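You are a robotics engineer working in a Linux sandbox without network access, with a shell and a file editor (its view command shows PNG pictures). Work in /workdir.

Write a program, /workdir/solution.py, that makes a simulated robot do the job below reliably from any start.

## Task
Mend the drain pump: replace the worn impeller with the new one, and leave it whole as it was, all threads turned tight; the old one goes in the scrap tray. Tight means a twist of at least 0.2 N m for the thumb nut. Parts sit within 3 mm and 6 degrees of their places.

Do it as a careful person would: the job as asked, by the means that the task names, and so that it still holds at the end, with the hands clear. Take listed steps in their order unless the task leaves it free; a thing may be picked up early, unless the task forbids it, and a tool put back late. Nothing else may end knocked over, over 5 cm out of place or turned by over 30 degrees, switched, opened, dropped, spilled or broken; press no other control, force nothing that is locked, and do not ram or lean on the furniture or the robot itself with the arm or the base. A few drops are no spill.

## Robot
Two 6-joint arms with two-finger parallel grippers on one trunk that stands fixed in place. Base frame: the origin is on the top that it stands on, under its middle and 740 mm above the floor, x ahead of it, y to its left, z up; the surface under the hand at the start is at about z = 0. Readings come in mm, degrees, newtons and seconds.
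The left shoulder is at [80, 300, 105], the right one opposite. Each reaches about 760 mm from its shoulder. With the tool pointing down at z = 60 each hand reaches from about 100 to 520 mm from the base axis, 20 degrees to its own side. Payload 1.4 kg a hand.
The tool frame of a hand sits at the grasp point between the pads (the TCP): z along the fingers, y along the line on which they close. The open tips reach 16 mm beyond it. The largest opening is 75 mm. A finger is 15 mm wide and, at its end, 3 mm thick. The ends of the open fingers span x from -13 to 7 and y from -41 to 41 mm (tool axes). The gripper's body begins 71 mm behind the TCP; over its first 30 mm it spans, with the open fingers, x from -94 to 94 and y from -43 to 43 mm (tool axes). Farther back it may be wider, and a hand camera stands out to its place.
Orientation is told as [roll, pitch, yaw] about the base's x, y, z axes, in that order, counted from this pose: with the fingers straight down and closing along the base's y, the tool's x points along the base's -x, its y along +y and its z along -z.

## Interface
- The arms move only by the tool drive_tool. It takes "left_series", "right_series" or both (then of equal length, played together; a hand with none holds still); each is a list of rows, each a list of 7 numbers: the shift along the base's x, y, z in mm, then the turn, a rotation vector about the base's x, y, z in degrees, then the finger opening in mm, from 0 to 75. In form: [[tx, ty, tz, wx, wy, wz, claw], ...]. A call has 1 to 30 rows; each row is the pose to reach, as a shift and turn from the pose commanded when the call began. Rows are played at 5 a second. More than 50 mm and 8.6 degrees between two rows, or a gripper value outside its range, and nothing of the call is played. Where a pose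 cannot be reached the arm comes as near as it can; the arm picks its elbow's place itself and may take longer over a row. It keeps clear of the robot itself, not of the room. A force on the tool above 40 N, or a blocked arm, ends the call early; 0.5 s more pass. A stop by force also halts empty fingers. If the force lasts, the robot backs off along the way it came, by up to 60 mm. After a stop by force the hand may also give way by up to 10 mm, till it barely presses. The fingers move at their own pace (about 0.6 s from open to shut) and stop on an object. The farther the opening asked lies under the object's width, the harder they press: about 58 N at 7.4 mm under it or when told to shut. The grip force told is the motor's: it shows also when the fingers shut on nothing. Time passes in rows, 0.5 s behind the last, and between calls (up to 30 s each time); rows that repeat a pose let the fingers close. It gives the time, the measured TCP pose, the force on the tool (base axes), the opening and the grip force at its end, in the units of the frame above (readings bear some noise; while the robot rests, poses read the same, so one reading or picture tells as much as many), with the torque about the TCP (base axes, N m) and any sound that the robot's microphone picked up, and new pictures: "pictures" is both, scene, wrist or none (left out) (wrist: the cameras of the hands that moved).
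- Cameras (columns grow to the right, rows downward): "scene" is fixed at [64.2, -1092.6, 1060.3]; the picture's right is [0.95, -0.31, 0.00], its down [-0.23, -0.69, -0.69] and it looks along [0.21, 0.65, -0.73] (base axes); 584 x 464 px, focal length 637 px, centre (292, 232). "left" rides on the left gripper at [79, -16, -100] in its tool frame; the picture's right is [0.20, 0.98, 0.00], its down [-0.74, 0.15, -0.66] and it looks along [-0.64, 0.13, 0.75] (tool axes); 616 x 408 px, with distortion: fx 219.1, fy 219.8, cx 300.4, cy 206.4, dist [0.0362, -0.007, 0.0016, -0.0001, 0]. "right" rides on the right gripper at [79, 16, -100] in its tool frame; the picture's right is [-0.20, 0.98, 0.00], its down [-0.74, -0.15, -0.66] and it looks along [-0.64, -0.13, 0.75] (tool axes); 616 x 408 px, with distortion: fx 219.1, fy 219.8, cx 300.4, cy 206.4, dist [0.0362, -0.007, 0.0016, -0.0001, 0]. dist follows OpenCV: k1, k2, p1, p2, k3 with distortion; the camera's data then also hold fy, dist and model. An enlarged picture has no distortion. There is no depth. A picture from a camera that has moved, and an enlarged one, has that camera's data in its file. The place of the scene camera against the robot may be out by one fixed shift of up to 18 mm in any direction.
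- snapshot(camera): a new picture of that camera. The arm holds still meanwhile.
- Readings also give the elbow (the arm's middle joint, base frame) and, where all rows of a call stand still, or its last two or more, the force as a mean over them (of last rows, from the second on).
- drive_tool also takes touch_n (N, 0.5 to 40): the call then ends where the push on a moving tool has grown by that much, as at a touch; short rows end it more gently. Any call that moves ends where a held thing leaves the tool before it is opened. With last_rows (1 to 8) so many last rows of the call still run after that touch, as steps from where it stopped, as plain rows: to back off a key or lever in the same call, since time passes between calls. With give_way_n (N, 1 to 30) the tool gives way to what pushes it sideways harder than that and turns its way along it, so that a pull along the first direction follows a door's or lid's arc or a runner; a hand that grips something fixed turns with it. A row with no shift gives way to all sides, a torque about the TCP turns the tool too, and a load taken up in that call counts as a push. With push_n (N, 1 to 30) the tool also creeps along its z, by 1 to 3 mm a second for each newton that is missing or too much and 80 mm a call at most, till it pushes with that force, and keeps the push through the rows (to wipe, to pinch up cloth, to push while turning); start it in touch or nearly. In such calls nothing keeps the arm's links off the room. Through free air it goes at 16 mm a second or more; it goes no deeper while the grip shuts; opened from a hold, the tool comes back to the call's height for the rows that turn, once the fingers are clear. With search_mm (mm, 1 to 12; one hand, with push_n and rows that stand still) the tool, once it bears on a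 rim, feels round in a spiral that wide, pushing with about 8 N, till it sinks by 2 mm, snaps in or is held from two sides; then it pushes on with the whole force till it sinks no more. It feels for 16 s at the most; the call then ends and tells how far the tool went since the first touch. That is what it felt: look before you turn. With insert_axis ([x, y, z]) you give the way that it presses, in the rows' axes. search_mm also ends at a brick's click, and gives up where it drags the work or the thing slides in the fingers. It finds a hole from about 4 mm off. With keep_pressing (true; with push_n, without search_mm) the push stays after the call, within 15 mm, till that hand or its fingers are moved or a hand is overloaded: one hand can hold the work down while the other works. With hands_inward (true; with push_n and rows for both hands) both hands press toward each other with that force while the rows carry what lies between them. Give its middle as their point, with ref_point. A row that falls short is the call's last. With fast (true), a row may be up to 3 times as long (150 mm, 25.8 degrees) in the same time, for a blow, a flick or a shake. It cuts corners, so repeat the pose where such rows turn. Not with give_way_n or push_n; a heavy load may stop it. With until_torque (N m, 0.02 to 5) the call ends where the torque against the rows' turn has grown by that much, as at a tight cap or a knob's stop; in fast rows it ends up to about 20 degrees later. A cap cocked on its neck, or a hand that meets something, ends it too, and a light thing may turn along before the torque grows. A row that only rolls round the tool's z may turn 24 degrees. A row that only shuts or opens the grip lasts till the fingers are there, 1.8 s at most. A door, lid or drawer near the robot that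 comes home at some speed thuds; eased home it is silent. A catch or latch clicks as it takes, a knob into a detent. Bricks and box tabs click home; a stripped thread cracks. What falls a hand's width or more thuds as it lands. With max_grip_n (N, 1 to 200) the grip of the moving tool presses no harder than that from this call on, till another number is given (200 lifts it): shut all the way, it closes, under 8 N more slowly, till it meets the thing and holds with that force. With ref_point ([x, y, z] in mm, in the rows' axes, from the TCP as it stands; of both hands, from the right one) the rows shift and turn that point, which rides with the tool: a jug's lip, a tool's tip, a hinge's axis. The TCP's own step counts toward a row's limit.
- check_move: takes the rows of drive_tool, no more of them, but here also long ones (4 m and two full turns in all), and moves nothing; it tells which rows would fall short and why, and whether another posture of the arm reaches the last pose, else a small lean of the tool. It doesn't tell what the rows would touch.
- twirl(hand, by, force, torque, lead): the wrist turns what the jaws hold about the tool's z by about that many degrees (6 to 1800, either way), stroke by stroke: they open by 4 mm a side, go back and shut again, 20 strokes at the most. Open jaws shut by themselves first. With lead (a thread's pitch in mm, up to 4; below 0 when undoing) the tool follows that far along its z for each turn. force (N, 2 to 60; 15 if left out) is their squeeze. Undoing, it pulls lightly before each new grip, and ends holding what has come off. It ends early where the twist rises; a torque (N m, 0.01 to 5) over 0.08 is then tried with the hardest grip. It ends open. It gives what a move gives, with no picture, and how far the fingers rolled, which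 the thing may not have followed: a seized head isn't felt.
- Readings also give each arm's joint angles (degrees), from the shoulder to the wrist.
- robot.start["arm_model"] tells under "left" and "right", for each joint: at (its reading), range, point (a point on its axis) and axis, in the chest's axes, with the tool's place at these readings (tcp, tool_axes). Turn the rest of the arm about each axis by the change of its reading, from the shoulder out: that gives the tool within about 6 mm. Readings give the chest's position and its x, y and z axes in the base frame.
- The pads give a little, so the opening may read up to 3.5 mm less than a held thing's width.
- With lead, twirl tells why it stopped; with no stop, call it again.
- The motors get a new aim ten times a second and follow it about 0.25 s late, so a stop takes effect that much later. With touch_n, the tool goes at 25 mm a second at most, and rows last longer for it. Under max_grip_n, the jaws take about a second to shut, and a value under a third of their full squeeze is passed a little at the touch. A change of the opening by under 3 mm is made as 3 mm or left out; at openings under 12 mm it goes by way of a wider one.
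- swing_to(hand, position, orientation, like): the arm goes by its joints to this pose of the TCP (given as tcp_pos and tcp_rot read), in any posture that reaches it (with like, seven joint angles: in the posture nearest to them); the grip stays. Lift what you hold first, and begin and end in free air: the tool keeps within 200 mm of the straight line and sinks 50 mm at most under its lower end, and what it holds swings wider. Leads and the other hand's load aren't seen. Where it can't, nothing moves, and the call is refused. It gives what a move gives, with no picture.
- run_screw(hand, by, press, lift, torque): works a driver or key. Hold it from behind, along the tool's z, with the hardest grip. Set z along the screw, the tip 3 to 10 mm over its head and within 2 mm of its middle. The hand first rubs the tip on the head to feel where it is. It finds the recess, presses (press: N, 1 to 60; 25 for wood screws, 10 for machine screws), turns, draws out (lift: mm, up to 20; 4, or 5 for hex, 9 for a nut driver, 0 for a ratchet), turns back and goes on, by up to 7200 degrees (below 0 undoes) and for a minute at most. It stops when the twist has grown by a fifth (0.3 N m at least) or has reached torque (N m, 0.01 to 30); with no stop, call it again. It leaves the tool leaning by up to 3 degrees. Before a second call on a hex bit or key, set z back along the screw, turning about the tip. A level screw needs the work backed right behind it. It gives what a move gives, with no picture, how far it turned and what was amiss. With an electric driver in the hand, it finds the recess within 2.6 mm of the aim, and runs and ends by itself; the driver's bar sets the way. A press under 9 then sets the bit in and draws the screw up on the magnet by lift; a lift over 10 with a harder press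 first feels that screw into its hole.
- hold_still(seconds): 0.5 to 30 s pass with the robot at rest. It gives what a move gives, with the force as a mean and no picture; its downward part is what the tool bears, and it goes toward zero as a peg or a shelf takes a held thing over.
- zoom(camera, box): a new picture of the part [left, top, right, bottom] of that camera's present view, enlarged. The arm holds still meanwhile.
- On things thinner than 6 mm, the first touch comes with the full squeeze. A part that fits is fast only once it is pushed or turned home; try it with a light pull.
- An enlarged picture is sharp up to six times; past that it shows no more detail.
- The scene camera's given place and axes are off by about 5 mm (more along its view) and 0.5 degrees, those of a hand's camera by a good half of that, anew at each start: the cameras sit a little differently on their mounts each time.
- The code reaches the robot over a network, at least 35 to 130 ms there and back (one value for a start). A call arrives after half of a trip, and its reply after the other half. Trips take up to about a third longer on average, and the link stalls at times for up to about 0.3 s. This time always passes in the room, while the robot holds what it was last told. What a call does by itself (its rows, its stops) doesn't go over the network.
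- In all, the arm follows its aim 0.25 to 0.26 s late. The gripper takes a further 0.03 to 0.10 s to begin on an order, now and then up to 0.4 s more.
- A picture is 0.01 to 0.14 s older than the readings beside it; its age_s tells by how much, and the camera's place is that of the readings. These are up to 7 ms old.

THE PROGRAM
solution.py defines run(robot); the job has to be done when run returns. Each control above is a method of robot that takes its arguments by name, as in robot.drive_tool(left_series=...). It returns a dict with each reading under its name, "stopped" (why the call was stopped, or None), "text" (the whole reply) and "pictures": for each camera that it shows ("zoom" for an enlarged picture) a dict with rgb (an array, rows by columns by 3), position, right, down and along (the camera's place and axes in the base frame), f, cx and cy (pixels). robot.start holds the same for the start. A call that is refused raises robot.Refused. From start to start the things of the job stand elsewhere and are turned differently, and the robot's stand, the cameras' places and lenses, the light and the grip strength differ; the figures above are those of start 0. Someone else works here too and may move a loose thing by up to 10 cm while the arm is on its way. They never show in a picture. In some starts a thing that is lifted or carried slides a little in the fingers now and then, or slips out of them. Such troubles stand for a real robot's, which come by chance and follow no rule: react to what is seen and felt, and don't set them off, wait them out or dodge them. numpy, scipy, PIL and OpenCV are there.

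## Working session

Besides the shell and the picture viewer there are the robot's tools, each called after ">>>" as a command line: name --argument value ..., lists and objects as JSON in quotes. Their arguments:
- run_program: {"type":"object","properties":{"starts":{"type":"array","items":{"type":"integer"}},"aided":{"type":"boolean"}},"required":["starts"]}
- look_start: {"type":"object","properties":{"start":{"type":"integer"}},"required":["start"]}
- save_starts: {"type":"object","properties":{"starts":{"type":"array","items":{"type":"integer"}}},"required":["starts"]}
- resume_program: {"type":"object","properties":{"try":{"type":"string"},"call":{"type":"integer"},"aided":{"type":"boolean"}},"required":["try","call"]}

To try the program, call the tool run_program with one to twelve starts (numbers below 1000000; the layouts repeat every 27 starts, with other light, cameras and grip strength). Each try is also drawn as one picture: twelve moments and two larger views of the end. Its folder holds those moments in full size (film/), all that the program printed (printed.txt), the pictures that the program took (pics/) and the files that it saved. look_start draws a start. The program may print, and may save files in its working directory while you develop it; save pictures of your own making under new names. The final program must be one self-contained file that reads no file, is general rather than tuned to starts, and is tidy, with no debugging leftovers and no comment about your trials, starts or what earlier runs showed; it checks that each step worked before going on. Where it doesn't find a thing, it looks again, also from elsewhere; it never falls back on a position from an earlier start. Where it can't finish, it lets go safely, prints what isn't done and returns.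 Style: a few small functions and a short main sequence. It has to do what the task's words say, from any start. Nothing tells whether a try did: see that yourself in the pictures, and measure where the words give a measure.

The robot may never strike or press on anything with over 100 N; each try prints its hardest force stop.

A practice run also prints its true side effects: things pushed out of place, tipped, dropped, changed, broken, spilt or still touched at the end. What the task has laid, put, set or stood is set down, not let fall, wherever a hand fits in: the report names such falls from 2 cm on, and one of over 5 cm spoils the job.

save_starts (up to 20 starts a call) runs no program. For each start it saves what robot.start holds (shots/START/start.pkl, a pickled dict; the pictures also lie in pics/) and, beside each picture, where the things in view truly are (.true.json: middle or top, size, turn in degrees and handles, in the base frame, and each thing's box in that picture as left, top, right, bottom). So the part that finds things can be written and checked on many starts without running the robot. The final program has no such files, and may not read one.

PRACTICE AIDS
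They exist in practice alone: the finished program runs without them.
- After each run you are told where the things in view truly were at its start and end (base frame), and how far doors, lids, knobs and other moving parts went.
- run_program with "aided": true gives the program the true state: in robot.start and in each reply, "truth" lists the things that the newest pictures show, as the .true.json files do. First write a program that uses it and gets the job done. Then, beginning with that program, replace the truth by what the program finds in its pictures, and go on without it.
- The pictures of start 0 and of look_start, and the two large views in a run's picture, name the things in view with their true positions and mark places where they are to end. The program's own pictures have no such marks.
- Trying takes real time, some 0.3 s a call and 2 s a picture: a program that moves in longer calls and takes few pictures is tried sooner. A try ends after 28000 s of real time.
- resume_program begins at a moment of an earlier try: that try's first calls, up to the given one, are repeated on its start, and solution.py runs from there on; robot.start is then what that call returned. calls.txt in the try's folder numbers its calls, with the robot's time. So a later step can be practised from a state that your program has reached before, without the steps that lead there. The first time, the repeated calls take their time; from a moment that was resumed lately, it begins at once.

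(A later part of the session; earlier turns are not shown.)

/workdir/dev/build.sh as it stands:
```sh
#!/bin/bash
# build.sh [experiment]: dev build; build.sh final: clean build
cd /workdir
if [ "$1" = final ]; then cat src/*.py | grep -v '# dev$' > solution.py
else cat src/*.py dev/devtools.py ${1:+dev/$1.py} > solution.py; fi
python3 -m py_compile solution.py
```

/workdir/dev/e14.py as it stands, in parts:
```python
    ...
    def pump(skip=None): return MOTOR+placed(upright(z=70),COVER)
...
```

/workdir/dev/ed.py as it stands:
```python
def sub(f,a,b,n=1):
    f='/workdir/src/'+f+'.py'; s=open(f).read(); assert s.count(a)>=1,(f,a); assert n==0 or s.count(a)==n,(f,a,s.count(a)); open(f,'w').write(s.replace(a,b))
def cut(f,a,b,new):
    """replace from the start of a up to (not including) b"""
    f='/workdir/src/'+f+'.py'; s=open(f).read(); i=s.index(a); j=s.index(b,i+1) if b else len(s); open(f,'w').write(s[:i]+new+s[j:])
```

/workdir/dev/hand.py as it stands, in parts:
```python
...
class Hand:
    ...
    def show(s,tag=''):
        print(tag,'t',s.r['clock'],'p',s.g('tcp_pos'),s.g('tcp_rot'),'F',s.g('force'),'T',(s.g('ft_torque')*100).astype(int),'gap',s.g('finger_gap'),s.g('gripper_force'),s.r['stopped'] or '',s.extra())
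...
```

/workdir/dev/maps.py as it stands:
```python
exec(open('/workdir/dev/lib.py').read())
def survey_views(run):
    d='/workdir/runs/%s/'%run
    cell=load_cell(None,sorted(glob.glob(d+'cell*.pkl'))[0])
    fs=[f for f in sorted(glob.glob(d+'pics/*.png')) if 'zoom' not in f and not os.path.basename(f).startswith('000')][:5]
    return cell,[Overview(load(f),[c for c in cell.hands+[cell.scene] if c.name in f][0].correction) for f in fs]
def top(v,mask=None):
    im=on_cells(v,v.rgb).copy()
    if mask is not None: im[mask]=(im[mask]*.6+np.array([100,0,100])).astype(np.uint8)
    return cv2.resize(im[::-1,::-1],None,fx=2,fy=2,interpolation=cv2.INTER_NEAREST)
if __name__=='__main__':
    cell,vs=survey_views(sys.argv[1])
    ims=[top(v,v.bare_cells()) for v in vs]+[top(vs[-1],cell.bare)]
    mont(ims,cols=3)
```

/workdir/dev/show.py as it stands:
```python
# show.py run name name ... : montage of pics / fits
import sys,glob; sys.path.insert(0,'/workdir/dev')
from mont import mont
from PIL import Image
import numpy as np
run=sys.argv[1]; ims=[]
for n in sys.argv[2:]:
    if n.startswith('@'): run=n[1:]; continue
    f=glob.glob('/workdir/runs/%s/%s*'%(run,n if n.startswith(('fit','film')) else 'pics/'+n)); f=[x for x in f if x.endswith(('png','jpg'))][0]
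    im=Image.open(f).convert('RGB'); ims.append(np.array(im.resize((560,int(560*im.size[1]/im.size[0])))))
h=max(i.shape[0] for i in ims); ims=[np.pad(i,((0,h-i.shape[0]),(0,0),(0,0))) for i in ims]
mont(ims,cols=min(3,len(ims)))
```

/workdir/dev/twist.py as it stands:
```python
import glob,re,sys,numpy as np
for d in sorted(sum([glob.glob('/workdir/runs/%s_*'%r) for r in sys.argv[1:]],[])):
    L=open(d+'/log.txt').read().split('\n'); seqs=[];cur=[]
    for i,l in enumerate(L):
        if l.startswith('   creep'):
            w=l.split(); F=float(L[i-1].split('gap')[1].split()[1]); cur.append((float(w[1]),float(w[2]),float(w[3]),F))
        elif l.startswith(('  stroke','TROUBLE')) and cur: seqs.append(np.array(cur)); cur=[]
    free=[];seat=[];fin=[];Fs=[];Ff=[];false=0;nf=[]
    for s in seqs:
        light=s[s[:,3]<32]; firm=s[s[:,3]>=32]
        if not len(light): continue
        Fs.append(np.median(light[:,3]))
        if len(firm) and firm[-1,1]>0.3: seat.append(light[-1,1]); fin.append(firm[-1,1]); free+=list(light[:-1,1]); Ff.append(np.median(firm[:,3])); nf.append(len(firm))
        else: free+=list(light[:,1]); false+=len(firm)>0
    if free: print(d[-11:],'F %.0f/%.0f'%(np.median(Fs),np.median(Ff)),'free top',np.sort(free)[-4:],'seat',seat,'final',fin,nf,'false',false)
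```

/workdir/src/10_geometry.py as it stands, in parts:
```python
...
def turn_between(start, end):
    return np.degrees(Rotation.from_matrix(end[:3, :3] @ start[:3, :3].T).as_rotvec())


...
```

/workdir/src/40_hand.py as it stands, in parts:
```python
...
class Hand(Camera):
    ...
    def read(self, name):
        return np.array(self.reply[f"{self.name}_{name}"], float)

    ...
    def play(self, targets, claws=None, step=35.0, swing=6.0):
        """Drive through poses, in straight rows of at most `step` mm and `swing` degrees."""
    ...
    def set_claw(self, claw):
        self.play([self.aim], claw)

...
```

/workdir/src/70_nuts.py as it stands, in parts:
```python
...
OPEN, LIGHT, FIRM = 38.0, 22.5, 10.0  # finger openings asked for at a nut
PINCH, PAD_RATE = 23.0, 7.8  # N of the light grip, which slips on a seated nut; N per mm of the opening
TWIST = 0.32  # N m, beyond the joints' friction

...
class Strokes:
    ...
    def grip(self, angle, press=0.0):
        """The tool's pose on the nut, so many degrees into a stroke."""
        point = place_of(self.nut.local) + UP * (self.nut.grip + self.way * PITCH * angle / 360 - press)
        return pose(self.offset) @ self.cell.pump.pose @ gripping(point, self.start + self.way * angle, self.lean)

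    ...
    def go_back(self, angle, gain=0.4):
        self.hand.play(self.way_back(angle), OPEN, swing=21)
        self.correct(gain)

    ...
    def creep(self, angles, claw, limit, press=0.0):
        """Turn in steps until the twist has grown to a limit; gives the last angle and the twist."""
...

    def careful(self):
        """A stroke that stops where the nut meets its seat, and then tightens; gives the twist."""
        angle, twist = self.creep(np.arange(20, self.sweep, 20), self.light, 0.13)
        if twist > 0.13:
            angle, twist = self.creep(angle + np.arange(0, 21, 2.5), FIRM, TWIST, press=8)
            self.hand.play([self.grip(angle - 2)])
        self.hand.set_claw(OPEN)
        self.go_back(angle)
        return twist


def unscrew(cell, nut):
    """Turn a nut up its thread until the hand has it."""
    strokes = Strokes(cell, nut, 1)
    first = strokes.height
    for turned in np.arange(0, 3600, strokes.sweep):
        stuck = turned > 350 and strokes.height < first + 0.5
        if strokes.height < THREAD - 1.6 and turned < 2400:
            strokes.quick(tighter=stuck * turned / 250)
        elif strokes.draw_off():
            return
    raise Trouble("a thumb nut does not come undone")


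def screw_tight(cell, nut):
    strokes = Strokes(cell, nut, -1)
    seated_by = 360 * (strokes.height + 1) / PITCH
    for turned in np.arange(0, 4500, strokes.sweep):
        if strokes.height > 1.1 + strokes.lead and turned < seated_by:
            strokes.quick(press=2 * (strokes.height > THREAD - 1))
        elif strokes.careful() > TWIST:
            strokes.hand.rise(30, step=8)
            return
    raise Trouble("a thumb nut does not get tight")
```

```bash
cd /workdir && cat > /tmp/p6.py <<'E'
exec(open('/workdir/dev/ed.py').read())
sub('70_nuts',"TWIST = 0.32  # N m, beyond the joints' friction","TWIST = 0.38  # N m, beyond the joints' friction")
cut('70_nuts','    def careful(self):','def unscrew(','''    def careful(self):
        """A stroke that stops where the nut meets its seat and then tightens; tells whether it is tight."""
        before = self.cell.pump.pose
        angle, twist = self.creep(np.arange(20, self.sweep, 20), self.light, 0.13)
        if twist > 0.13:
            angle, twist = self.creep(angle + np.arange(0, 25, 2), FIRM, TWIST, press=8)
            self.hand.play([self.grip(angle - 2)])
        self.hand.set_claw(OPEN)
        self.go_back(angle)
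        pump_slides = abs(turn_between(before, self.cell.pump.pose)[2]) > 4
        return twist > (0.7 * TWIST if pump_slides else TWIST)


''')
sub('70_nuts','strokes.careful() > TWIST','strokes.careful()')
E
python3 /tmp/p6.py; dev/build.sh
```

```text
(no output)
```

>>> run_program --starts '[79,90,98,104,107,86,100,93,95,103,88,110]' --aided true

```text
start 79: the program ran to its end; ended at 1262 s after 833 calls; force stops 0; side effects: none; picture: runs/037_start79/film.png
truly, at the start (base frame, mm): drain pump motor middle [386.0, -293.0, 51.0], turned -60.0 degrees; new impeller middle [188.0, -411.0, 12.0], turned -53.0 degrees; pump cover middle [383.0, -295.0, 96.0], turned -60.0 degrees; thumb nut middle [435.0, -265.0, 99.0], turned -60.0 degrees; thumb nut middle [338.0, -265.0, 99.0], turned -60.0 degrees; thumb nut middle [386.0, -349.0, 99.0], turned -60.0 degrees; pump scrap top [361.0, -79.0, 4.0], turned -109.0 degrees; coiled drain hose middle [360.0, 210.0, 39.0], turned -90.0 degrees; tool case middle [370.0, -830.0, 58.0], turned -2.0 degrees; scrap tray middle [361.0, -79.0, 14.0], turned -109.0 degrees
truly, at the end (base frame, mm): drain pump motor middle [385.0, -292.0, 51.0], turned -61.0 degrees; new impeller middle [385.0, -292.0, 82.0], turned 59.0 degrees; pump cover middle [382.0, -293.0, 96.0], turned -61.0 degrees; thumb nut middle [337.0, -263.0, 99.0], turned -120.0 degrees; thumb nut middle [434.0, -264.0, 99.0], turned -153.0 degrees; thumb nut middle [384.0, -348.0, 99.0], turned -132.0 degrees; worn impeller middle [365.0, -74.0, 16.0], turned -18.0 degrees; pump scrap top [361.0, -79.0, 4.0], turned -109.0 degrees; coiled drain hose middle [360.0, 210.0, 39.0], turned -90.0 degrees

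start 90: the program ran to its end; ended at 1242 s after 756 calls; force stops 0; side effects: none; picture: runs/037_start90/film.png
truly, at the start (base frame, mm): drain pump motor middle [210.0, -64.0, 51.0], turned -57.0 degrees; new impeller middle [433.0, -3.0, 12.0], turned -50.0 degrees; pump cover middle [207.0, -66.0, 96.0], turned -57.0 degrees; thumb nut middle [256.0, -33.0, 99.0], turned -57.0 degrees; thumb nut middle [159.0, -39.0, 99.0], turned -57.0 degrees; thumb nut middle [213.0, -120.0, 99.0], turned -57.0 degrees; pump scrap top [379.0, 191.0, 4.0], turned -116.0 degrees; scrap tray middle [379.0, 191.0, 14.0], turned -116.0 degrees; coiled drain hose middle [410.0, 460.0, 39.0], turned -90.0 degrees; leaflet middle [630.0, -126.0, 133.0], turned -79.0 degrees; tool case middle [420.0, -580.0, 58.0], turned -2.0 degrees
truly, at the end (base frame, mm): drain pump motor middle [212.0, -63.0, 51.0], turned -55.0 degrees; new impeller middle [212.0, -64.0, 82.0], turned -54.0 degrees; pump cover middle [208.0, -66.0, 96.0], turned -55.0 degrees; thumb nut middle [258.0, -31.0, 99.0], turned -168.0 degrees; thumb nut middle [161.0, -40.0, 99.0], turned 84.0 degrees; thumb nut middle [217.0, -119.0, 99.0], turned 3.0 degrees; worn impeller middle [380.0, 190.0, 16.0], turned 4.0 degrees; pump scrap top [379.0, 191.0, 4.0], turned -116.0 degrees; coiled drain hose middle [410.0, 460.0, 39.0], turned -90.0 degrees; scrap tray middle [379.0, 191.0, 14.0], turned -116.0 degrees; tool case middle [420.0, -580.0, 58.0], turned -2.0 degrees

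start 98: the program ran to its end; ended at 1197 s after 756 calls; force stops 0; side effects: none; picture: runs/037_start98/film.png
truly, at the start (base frame, mm): drain pump motor middle [329.0, -281.0, 51.0], turned -96.0 degrees; new impeller middle [310.0, -444.0, 12.0], turned -39.0 degrees; pump cover middle [326.0, -281.0, 96.0], turned -96.0 degrees; thumb nut middle [385.0, -287.0, 99.0], turned -96.0 degrees; thumb nut middle [307.0, -230.0, 99.0], turned -96.0 degrees; thumb nut middle [296.0, -326.0, 99.0], turned -96.0 degrees; pump scrap top [397.0, -58.0, 4.0], turned -94.0 degrees; coiled drain hose middle [460.0, 210.0, 39.0], turned -90.0 degrees; scrap tray middle [397.0, -58.0, 14.0], turned -94.0 degrees; leaflet middle [622.0, -405.0, 133.0], turned -102.0 degrees
truly, at the end (base frame, mm): drain pump motor middle [330.0, -281.0, 51.0], turned -97.0 degrees; new impeller middle [330.0, -281.0, 82.0], turned -34.0 degrees; pump cover middle [327.0, -280.0, 96.0], turned -97.0 degrees; thumb nut middle [386.0, -287.0, 99.0], turned -125.0 degrees; thumb nut middle [308.0, -229.0, 99.0], turned -168.0 degrees; thumb nut middle [297.0, -326.0, 99.0], turned -81.0 degrees; worn impeller middle [398.0, -57.0, 16.0], turned -63.0 degrees; pump scrap top [397.0, -58.0, 4.0], turned -94.0 degrees; coiled drain hose middle [460.0, 210.0, 39.0], turned -90.0 degrees; scrap tray middle [397.0, -58.0, 14.0], turned -94.0 degrees

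start 104: the program ran to its end; ended at 1303 s after 1264 calls; force stops 0; side effects: none; picture: runs/037_start104/film.png
truly, at the start (base frame, mm): drain pump motor middle [382.0, -119.0, 51.0], turned -135.0 degrees; new impeller middle [245.0, -20.0, 12.0], turned 56.0 degrees; pump cover middle [380.0, -116.0, 96.0], turned -135.0 degrees; thumb nut middle [422.0, -158.0, 99.0], turned -135.0 degrees; thumb nut middle [397.0, -64.0, 99.0], turned -135.0 degrees; thumb nut middle [328.0, -133.0, 99.0], turned -135.0 degrees; pump scrap top [330.0, 144.0, 4.0], turned -109.0 degrees; leaflet middle [431.0, -352.0, 133.0], turned -135.0 degrees; scrap tray middle [330.0, 144.0, 14.0], turned -109.0 degrees; coiled drain hose middle [686.0, 247.0, 39.0], turned -135.0 degrees
truly, at the end (base frame, mm): drain pump motor middle [378.0, -124.0, 51.0], turned -137.0 degrees; new impeller middle [230.0, -55.0, 12.0], turned 97.0 degrees; pump cover middle [163.0, 60.0, 26.0], turned -93.0 degrees; thumb nut middle [289.0, -270.0, 9.0], turned 161.0 degrees; thumb nut middle [200.0, -126.0, 9.0], turned -58.0 degrees; thumb nut middle [239.0, -154.0, 9.0], turned 39.0 degrees; worn impeller middle [330.0, 143.0, 16.0], turned -54.0 degrees; pump scrap top [330.0, 144.0, 4.0], turned -109.0 degrees; leaflet middle [431.0, -352.0, 133.0], turned -135.0 degrees; scrap tray middle [330.0, 144.0, 14.0], turned -109.0 degrees
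Gave up: the new impeller does not go home. Not done: mount the new impeller, mount the cover, mount the thumb nut, mount the thumb nut, mount the thumb nut, scrap the worn impeller

start 107: the program ran to its end; ended at 1152 s after 749 calls; force stops 0; side effects: none; picture: runs/037_start107/film.png
truly, at the start (base frame, mm): drain pump motor middle [254.0, -76.0, 51.0], turned -62.0 degrees; new impeller middle [390.0, -239.0, 12.0], turned -2.0 degrees; pump cover middle [251.0, -77.0, 96.0], turned -62.0 degrees; thumb nut middle [304.0, -49.0, 99.0], turned -62.0 degrees; thumb nut middle [207.0, -46.0, 99.0], turned -62.0 degrees; thumb nut middle [252.0, -132.0, 99.0], turned -62.0 degrees; pump scrap top [362.0, 199.0, 4.0], turned -117.0 degrees; scrap tray middle [362.0, 199.0, 14.0], turned -117.0 degrees; coiled drain hose middle [410.0, 460.0, 39.0], turned -90.0 degrees; leaflet middle [606.0, 85.0, 133.0], turned -104.0 degrees; tool case middle [420.0, -580.0, 58.0], turned -2.0 degrees
truly, at the end (base frame, mm): drain pump motor middle [249.0, -81.0, 51.0], turned -61.0 degrees; new impeller middle [248.0, -81.0, 82.0], turned 59.0 degrees; pump cover middle [245.0, -83.0, 96.0], turned -61.0 degrees; thumb nut middle [201.0, -52.0, 99.0], turned -33.0 degrees; thumb nut middle [248.0, -137.0, 99.0], turned -147.0 degrees; worn impeller middle [362.0, 199.0, 16.0], turned 3.0 degrees; pump scrap top [362.0, 199.0, 4.0], turned -117.0 degrees; scrap tray middle [362.0, 199.0, 14.0], turned -117.0 degrees; coiled drain hose middle [410.0, 460.0, 39.0], turned -90.0 degrees; tool case middle [420.0, -580.0, 58.0], turned -2.0 degrees

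start 86: the program ran to its end; ended at 1210 s after 801 calls; force stops 0; side effects: none; picture: runs/037_start86/film.png
truly, at the start (base frame, mm): drain pump motor middle [456.0, -314.0, 51.0], turned -106.0 degrees; new impeller middle [245.0, -280.0, 12.0], turned 28.0 degrees; pump cover middle [452.0, -314.0, 96.0], turned -106.0 degrees; thumb nut middle [510.0, -330.0, 99.0], turned -106.0 degrees; thumb nut middle [442.0, -260.0, 99.0], turned -106.0 degrees; thumb nut middle [416.0, -354.0, 99.0], turned -105.0 degrees; pump scrap top [395.0, -99.0, 4.0], turned -111.0 degrees; coiled drain hose middle [460.0, 210.0, 39.0], turned -90.0 degrees; tool case middle [470.0, -830.0, 58.0], turned -2.0 degrees; scrap tray middle [395.0, -99.0, 14.0], turned -111.0 degrees
truly, at the end (base frame, mm): drain pump motor middle [446.0, -318.0, 51.0], turned -107.0 degrees; new impeller middle [446.0, -318.0, 82.0], turned -44.0 degrees; pump cover middle [442.0, -317.0, 96.0], turned -107.0 degrees; thumb nut middle [499.0, -335.0, 99.0], turned -109.0 degrees; thumb nut middle [433.0, -264.0, 99.0], turned -143.0 degrees; thumb nut middle [405.0, -357.0, 99.0], turned 170.0 degrees; worn impeller middle [396.0, -95.0, 16.0], turned -51.0 degrees; pump scrap top [395.0, -99.0, 4.0], turned -111.0 degrees; coiled drain hose middle [460.0, 210.0, 39.0], turned -90.0 degrees

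start 100: the program ran to its end; ended at 1207 s after 770 calls; force stops 0; side effects: none; picture: runs/037_start100/film.png
truly, at the start (base frame, mm): drain pump motor middle [345.0, -144.0, 51.0], turned -149.0 degrees; new impeller middle [300.0, 79.0, 12.0], turned 113.0 degrees; pump cover middle [343.0, -141.0, 96.0], turned -149.0 degrees; thumb nut middle [374.0, -192.0, 99.0], turned -149.0 degrees; thumb nut middle [372.0, -95.0, 99.0], turned -149.0 degrees; thumb nut middle [289.0, -145.0, 99.0], turned -149.0 degrees; worn impeller middle [345.0, -144.0, 82.0], turned -149.0 degrees; pump scrap top [567.0, 34.0, 4.0], turned 97.0 degrees; leaflet middle [352.0, -363.0, 133.0], turned -179.0 degrees; scrap tray middle [567.0, 34.0, 14.0], turned 97.0 degrees
truly, at the end (base frame, mm): drain pump motor middle [345.0, -144.0, 51.0], turned -148.0 degrees; new impeller middle [345.0, -144.0, 82.0], turned 91.0 degrees; pump cover middle [342.0, -140.0, 96.0], turned -148.0 degrees; thumb nut middle [289.0, -145.0, 99.0], turned 123.0 degrees; thumb nut middle [371.0, -94.0, 99.0], turned 161.0 degrees; thumb nut middle [374.0, -191.0, 99.0], turned 122.0 degrees; worn impeller middle [570.0, 30.0, 16.0], turned -113.0 degrees; pump scrap top [567.0, 34.0, 4.0], turned 97.0 degrees; leaflet middle [352.0, -363.0, 133.0], turned -179.0 degrees

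start 93: the program ran to its end; ended at 1528 s after 1152 calls; force stops 0; side effects: none; picture: runs/037_start93/film.png
truly, at the start (base frame, mm): drain pump motor middle [240.0, -88.0, 51.0], turned -55.0 degrees; new impeller middle [366.0, -333.0, 12.0], turned -79.0 degrees; pump cover middle [237.0, -90.0, 96.0], turned -55.0 degrees; thumb nut middle [286.0, -56.0, 99.0], turned -55.0 degrees; thumb nut middle [189.0, -64.0, 99.0], turned -55.0 degrees; thumb nut middle [245.0, -144.0, 99.0], turned -55.0 degrees; pump scrap top [475.0, -25.0, 4.0], turned -69.0 degrees; coiled drain hose middle [460.0, 410.0, 39.0], turned -90.0 degrees; scrap tray middle [475.0, -25.0, 14.0], turned -69.0 degrees; leaflet middle [692.0, -130.0, 133.0], turned -96.0 degrees; tool case middle [470.0, -630.0, 58.0], turned -2.0 degrees
truly, at the end (base frame, mm): drain pump motor middle [237.0, -87.0, 51.0], turned -58.0 degrees; pump cover middle [234.0, -88.0, 96.0], turned -58.0 degrees; thumb nut middle [284.0, -57.0, 99.0], turned -88.0 degrees; thumb nut middle [187.0, -61.0, 99.0], turned -23.0 degrees; thumb nut middle [239.0, -143.0, 99.0], turned -46.0 degrees; worn impeller middle [475.0, -28.0, 16.0], turned -39.0 degrees; pump scrap top [475.0, -25.0, 4.0], turned -69.0 degrees; coiled drain hose middle [460.0, 410.0, 39.0], turned -90.0 degrees
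Gave up: the worn impeller is not to be found. Not done: scrap the worn impeller

start 95: the program ran to its end; ended at 1157 s after 767 calls; force stops 0; side effects: none; picture: runs/037_start95/film.png
truly, at the start (base frame, mm): drain pump motor middle [368.0, -318.0, 51.0], turned -118.0 degrees; new impeller middle [419.0, -577.0, 12.0], turned 163.0 degrees; pump cover middle [365.0, -317.0, 96.0], turned -118.0 degrees; thumb nut middle [418.0, -344.0, 99.0], turned -118.0 degrees; thumb nut middle [366.0, -262.0, 99.0], turned -118.0 degrees; thumb nut middle [321.0, -348.0, 99.0], turned -118.0 degrees; pump scrap top [307.0, -112.0, 4.0], turned -121.0 degrees; coiled drain hose middle [460.0, 210.0, 39.0], turned -90.0 degrees; tool case middle [470.0, -830.0, 58.0], turned -2.0 degrees; scrap tray middle [307.0, -112.0, 14.0], turned -121.0 degrees
truly, at the end (base frame, mm): drain pump motor middle [361.0, -316.0, 51.0], turned -117.0 degrees; new impeller middle [361.0, -316.0, 82.0], turned -117.0 degrees; pump cover middle [357.0, -314.0, 96.0], turned -117.0 degrees; thumb nut middle [411.0, -341.0, 99.0], turned -77.0 degrees; thumb nut middle [358.0, -260.0, 99.0], turned -85.0 degrees; thumb nut middle [314.0, -347.0, 99.0], turned -56.0 degrees; worn impeller middle [306.0, -112.0, 16.0], turned -62.0 degrees; pump scrap top [307.0, -112.0, 4.0], turned -121.0 degrees; coiled drain hose middle [460.0, 210.0, 39.0], turned -90.0 degrees

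start 103: the program ran to its end; ended at 1219 s after 793 calls; force stops 0; side effects: none; picture: runs/037_start103/film.png
truly, at the start (base frame, mm): drain pump motor middle [388.0, -309.0, 51.0], turned -100.0 degrees; new impeller middle [297.0, -539.0, 12.0], turned -131.0 degrees; pump cover middle [384.0, -309.0, 96.0], turned -100.0 degrees; thumb nut middle [443.0, -319.0, 99.0], turned -100.0 degrees; thumb nut middle [368.0, -257.0, 99.0], turned -100.0 degrees; thumb nut middle [352.0, -352.0, 99.0], turned -100.0 degrees; worn impeller middle [388.0, -309.0, 82.0], turned -100.0 degrees; pump scrap top [413.0, -125.0, 4.0], turned -82.0 degrees; coiled drain hose middle [460.0, 210.0, 39.0], turned -90.0 degrees; scrap tray middle [413.0, -125.0, 14.0], turned -82.0 degrees; leaflet middle [635.0, -284.0, 133.0], turned -87.0 degrees
truly, at the end (base frame, mm): drain pump motor middle [382.0, -309.0, 51.0], turned -100.0 degrees; new impeller middle [382.0, -308.0, 82.0], turned -100.0 degrees; pump cover middle [378.0, -308.0, 96.0], turned -100.0 degrees; thumb nut middle [437.0, -318.0, 99.0], turned -159.0 degrees; thumb nut middle [363.0, -256.0, 99.0], turned 159.0 degrees; thumb nut middle [346.0, -352.0, 99.0], turned 174.0 degrees; worn impeller middle [414.0, -125.0, 16.0], turned -112.0 degrees; pump scrap top [413.0, -125.0, 4.0], turned -82.0 degrees; coiled drain hose middle [460.0, 210.0, 39.0], turned -90.0 degrees; scrap tray middle [413.0, -125.0, 14.0], turned -82.0 degrees; leaflet middle [635.0, -284.0, 133.0], turned -87.0 degrees

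start 88: the program ran to its end; ended at 1250 s after 854 calls; force stops 0; side effects: none; picture: runs/037_start88/film.png
truly, at the start (base frame, mm): drain pump motor middle [379.0, -368.0, 51.0], turned -144.0 degrees; new impeller middle [382.0, -564.0, 12.0], turned -25.0 degrees; pump cover middle [377.0, -365.0, 96.0], turned -144.0 degrees; thumb nut middle [412.0, -413.0, 99.0], turned -144.0 degrees; thumb nut middle [402.0, -317.0, 99.0], turned -144.0 degrees; thumb nut middle [324.0, -374.0, 99.0], turned -144.0 degrees; pump scrap top [285.0, -120.0, 4.0], turned -104.0 degrees; coiled drain hose middle [460.0, 210.0, 39.0], turned -90.0 degrees; tool case middle [470.0, -830.0, 58.0], turned -2.0 degrees; scrap tray middle [285.0, -120.0, 14.0], turned -104.0 degrees
truly, at the end (base frame, mm): drain pump motor middle [380.0, -367.0, 51.0], turned -143.0 degrees; new impeller middle [380.0, -367.0, 82.0], turned -23.0 degrees; pump cover middle [378.0, -364.0, 96.0], turned -144.0 degrees; thumb nut middle [414.0, -412.0, 99.0], turned -128.0 degrees; thumb nut middle [403.0, -316.0, 99.0], turned 133.0 degrees; thumb nut middle [325.0, -373.0, 99.0], turned -131.0 degrees; worn impeller middle [281.0, -117.0, 16.0], turned -75.0 degrees; pump scrap top [285.0, -120.0, 4.0], turned -104.0 degrees; coiled drain hose middle [460.0, 210.0, 39.0], turned -90.0 degrees

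start 110: the program ran to its end; ended at 1250 s after 814 calls; force stops 0; side effects: none; picture: runs/037_start110/film.png
truly, at the start (base frame, mm): drain pump motor middle [216.0, -115.0, 51.0], turned -18.0 degrees; new impeller middle [479.0, -357.0, 12.0], turned -171.0 degrees; pump cover middle [215.0, -118.0, 96.0], turned -18.0 degrees; thumb nut middle [233.0, -61.0, 99.0], turned -18.0 degrees; thumb nut middle [161.0, -126.0, 99.0], turned -18.0 degrees; thumb nut middle [253.0, -156.0, 99.0], turned -18.0 degrees; pump scrap top [430.0, -73.0, 4.0], turned -22.0 degrees; coiled drain hose middle [460.0, 310.0, 39.0], turned -90.0 degrees; scrap tray middle [430.0, -73.0, 14.0], turned -22.0 degrees; leaflet middle [676.0, -241.0, 133.0], turned -90.0 degrees; tool case middle [470.0, -730.0, 58.0], turned -2.0 degrees
truly, at the end (base frame, mm): drain pump motor middle [213.0, -117.0, 51.0], turned -22.0 degrees; pump cover middle [211.0, -120.0, 96.0], turned -22.0 degrees; thumb nut middle [157.0, -126.0, 99.0], turned -14.0 degrees; thumb nut middle [233.0, -65.0, 99.0], turned -64.0 degrees; thumb nut middle [247.0, -161.0, 99.0], turned -113.0 degrees; worn impeller middle [434.0, -72.0, 16.0], turned -61.0 degrees; pump scrap top [430.0, -73.0, 4.0], turned -22.0 degrees; coiled drain hose middle [460.0, 310.0, 39.0], turned -90.0 degrees; scrap tray middle [430.0, -73.0, 14.0], turned -22.0 degrees
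```

```bash
cd /workdir; ls; wc -l src/*; for d in runs/037_*; do echo "== $d"; grep -E '^(STEP|TROUBLE|  !!| tumble)' $d/log.txt | awk '/^STEP/{s=$0;next}{print s" -> "$0}' | cut -c1-220; done
```

```text
__pycache__
dev
pics
runs
shots
solution.py
src
start0
tab.py
  157 src/10_geometry.py
  129 src/20_shapes.py
  160 src/30_vision.py
   80 src/35_search.py
  159 src/40_hand.py
  185 src/50_cell.py
  219 src/60_carry.py
  134 src/70_nuts.py
  127 src/80_main.py
 1350 total
== runs/037_start100
STEP mount thumb nut call 344 957 -> TROUBLE the thumb nut is not where it should be
STEP mount thumb nut call 634 1788 -> TROUBLE the thumb nut is not where it should be
== runs/037_start103
== runs/037_start104
STEP mount new impeller call 321 991 -> TROUBLE the new impeller does not go home
STEP mount new impeller call 412 1127 -> TROUBLE the new impeller does not go home
STEP mount new impeller call 495 1247 -> TROUBLE the new impeller does not go home
STEP mount new impeller call 599 1395 -> TROUBLE the new impeller does not go home
STEP mount new impeller call 685 1518 -> TROUBLE the new impeller does not go home
STEP mount new impeller call 765 1625 -> TROUBLE the new impeller does not go home
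STEP mount new impeller call 858 1749 -> TROUBLE the new impeller does not go home
STEP mount new impeller call 957 1885 -> TROUBLE the new impeller does not go home
STEP mount new impeller call 1039 1994 -> TROUBLE the new impeller does not go home
STEP mount new impeller call 1136 2122 -> TROUBLE the new impeller does not go home
== runs/037_start107
== runs/037_start110
STEP mount thumb nut call 361 921 -> TROUBLE the thumb nut is not where it should be
STEP mount thumb nut call 372 938 -> TROUBLE the pump is not where it should be
STEP mount thumb nut call 388 972 -> TROUBLE the pump is not where it should be
STEP mount thumb nut call 518 1307 -> TROUBLE the thumb nut is not where it should be
STEP mount thumb nut call 537 1338 -> TROUBLE the pump is not where it should be
STEP mount thumb nut call 553 1375 -> TROUBLE the pump is not where it should be
== runs/037_start79
STEP park thumb nut call 44 160 -> TROUBLE the thumb nut is the other way round
STEP scrap worn impeller call 254 788 -> TROUBLE the scrap tray is not where it should be
STEP mount thumb nut call 366 970 ->  tumble 150.94 right 179.5 108.5 [-31.1   4.4 129.4  11.9 101.5 -16.2] [ 334.  -550.4   17. ]
STEP mount thumb nut call 366 970 -> TROUBLE the thumb nut is not where it should be
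STEP mount thumb nut call 511 1337 -> TROUBLE the thumb nut is not where it should be
STEP mount thumb nut call 524 1356 -> TROUBLE the thumb nut is not where it should be
== runs/037_start86
== runs/037_start88
STEP study cover call 43 90 -> TROUBLE the pump is not where it should be
== runs/037_start90
== runs/037_start93
STEP scrap worn impeller call 818 2216 -> TROUBLE the scrap tray is not where it should be
STEP scrap worn impeller call 827 2228 -> TROUBLE the scrap tray is not where it should be
STEP scrap worn impeller call 857 2265 -> TROUBLE the worn impeller is not where it should be
STEP scrap worn impeller call 857 2265 -> TROUBLE the worn impeller is not to be found
STEP scrap worn impeller call 857 2265 -> TROUBLE the worn impeller is not to be found
STEP scrap worn impeller call 857 2265 -> TROUBLE the worn impeller is not to be found
STEP scrap worn impeller call 857 2265 -> TROUBLE the worn impeller is not to be found
STEP scrap worn impeller call 857 2265 -> TROUBLE the worn impeller is not to be found
STEP scrap worn impeller call 857 2265 -> TROUBLE the worn impeller is not to be found
STEP scrap worn impeller call 857 2265 -> TROUBLE the worn impeller is not to be found
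== runs/037_start95
STEP scrap worn impeller call 269 922 -> TROUBLE the scrap tray is not where it should be
== runs/037_start98
STEP park cover call 239 829 -> TROUBLE something lies where the cover was to go
```

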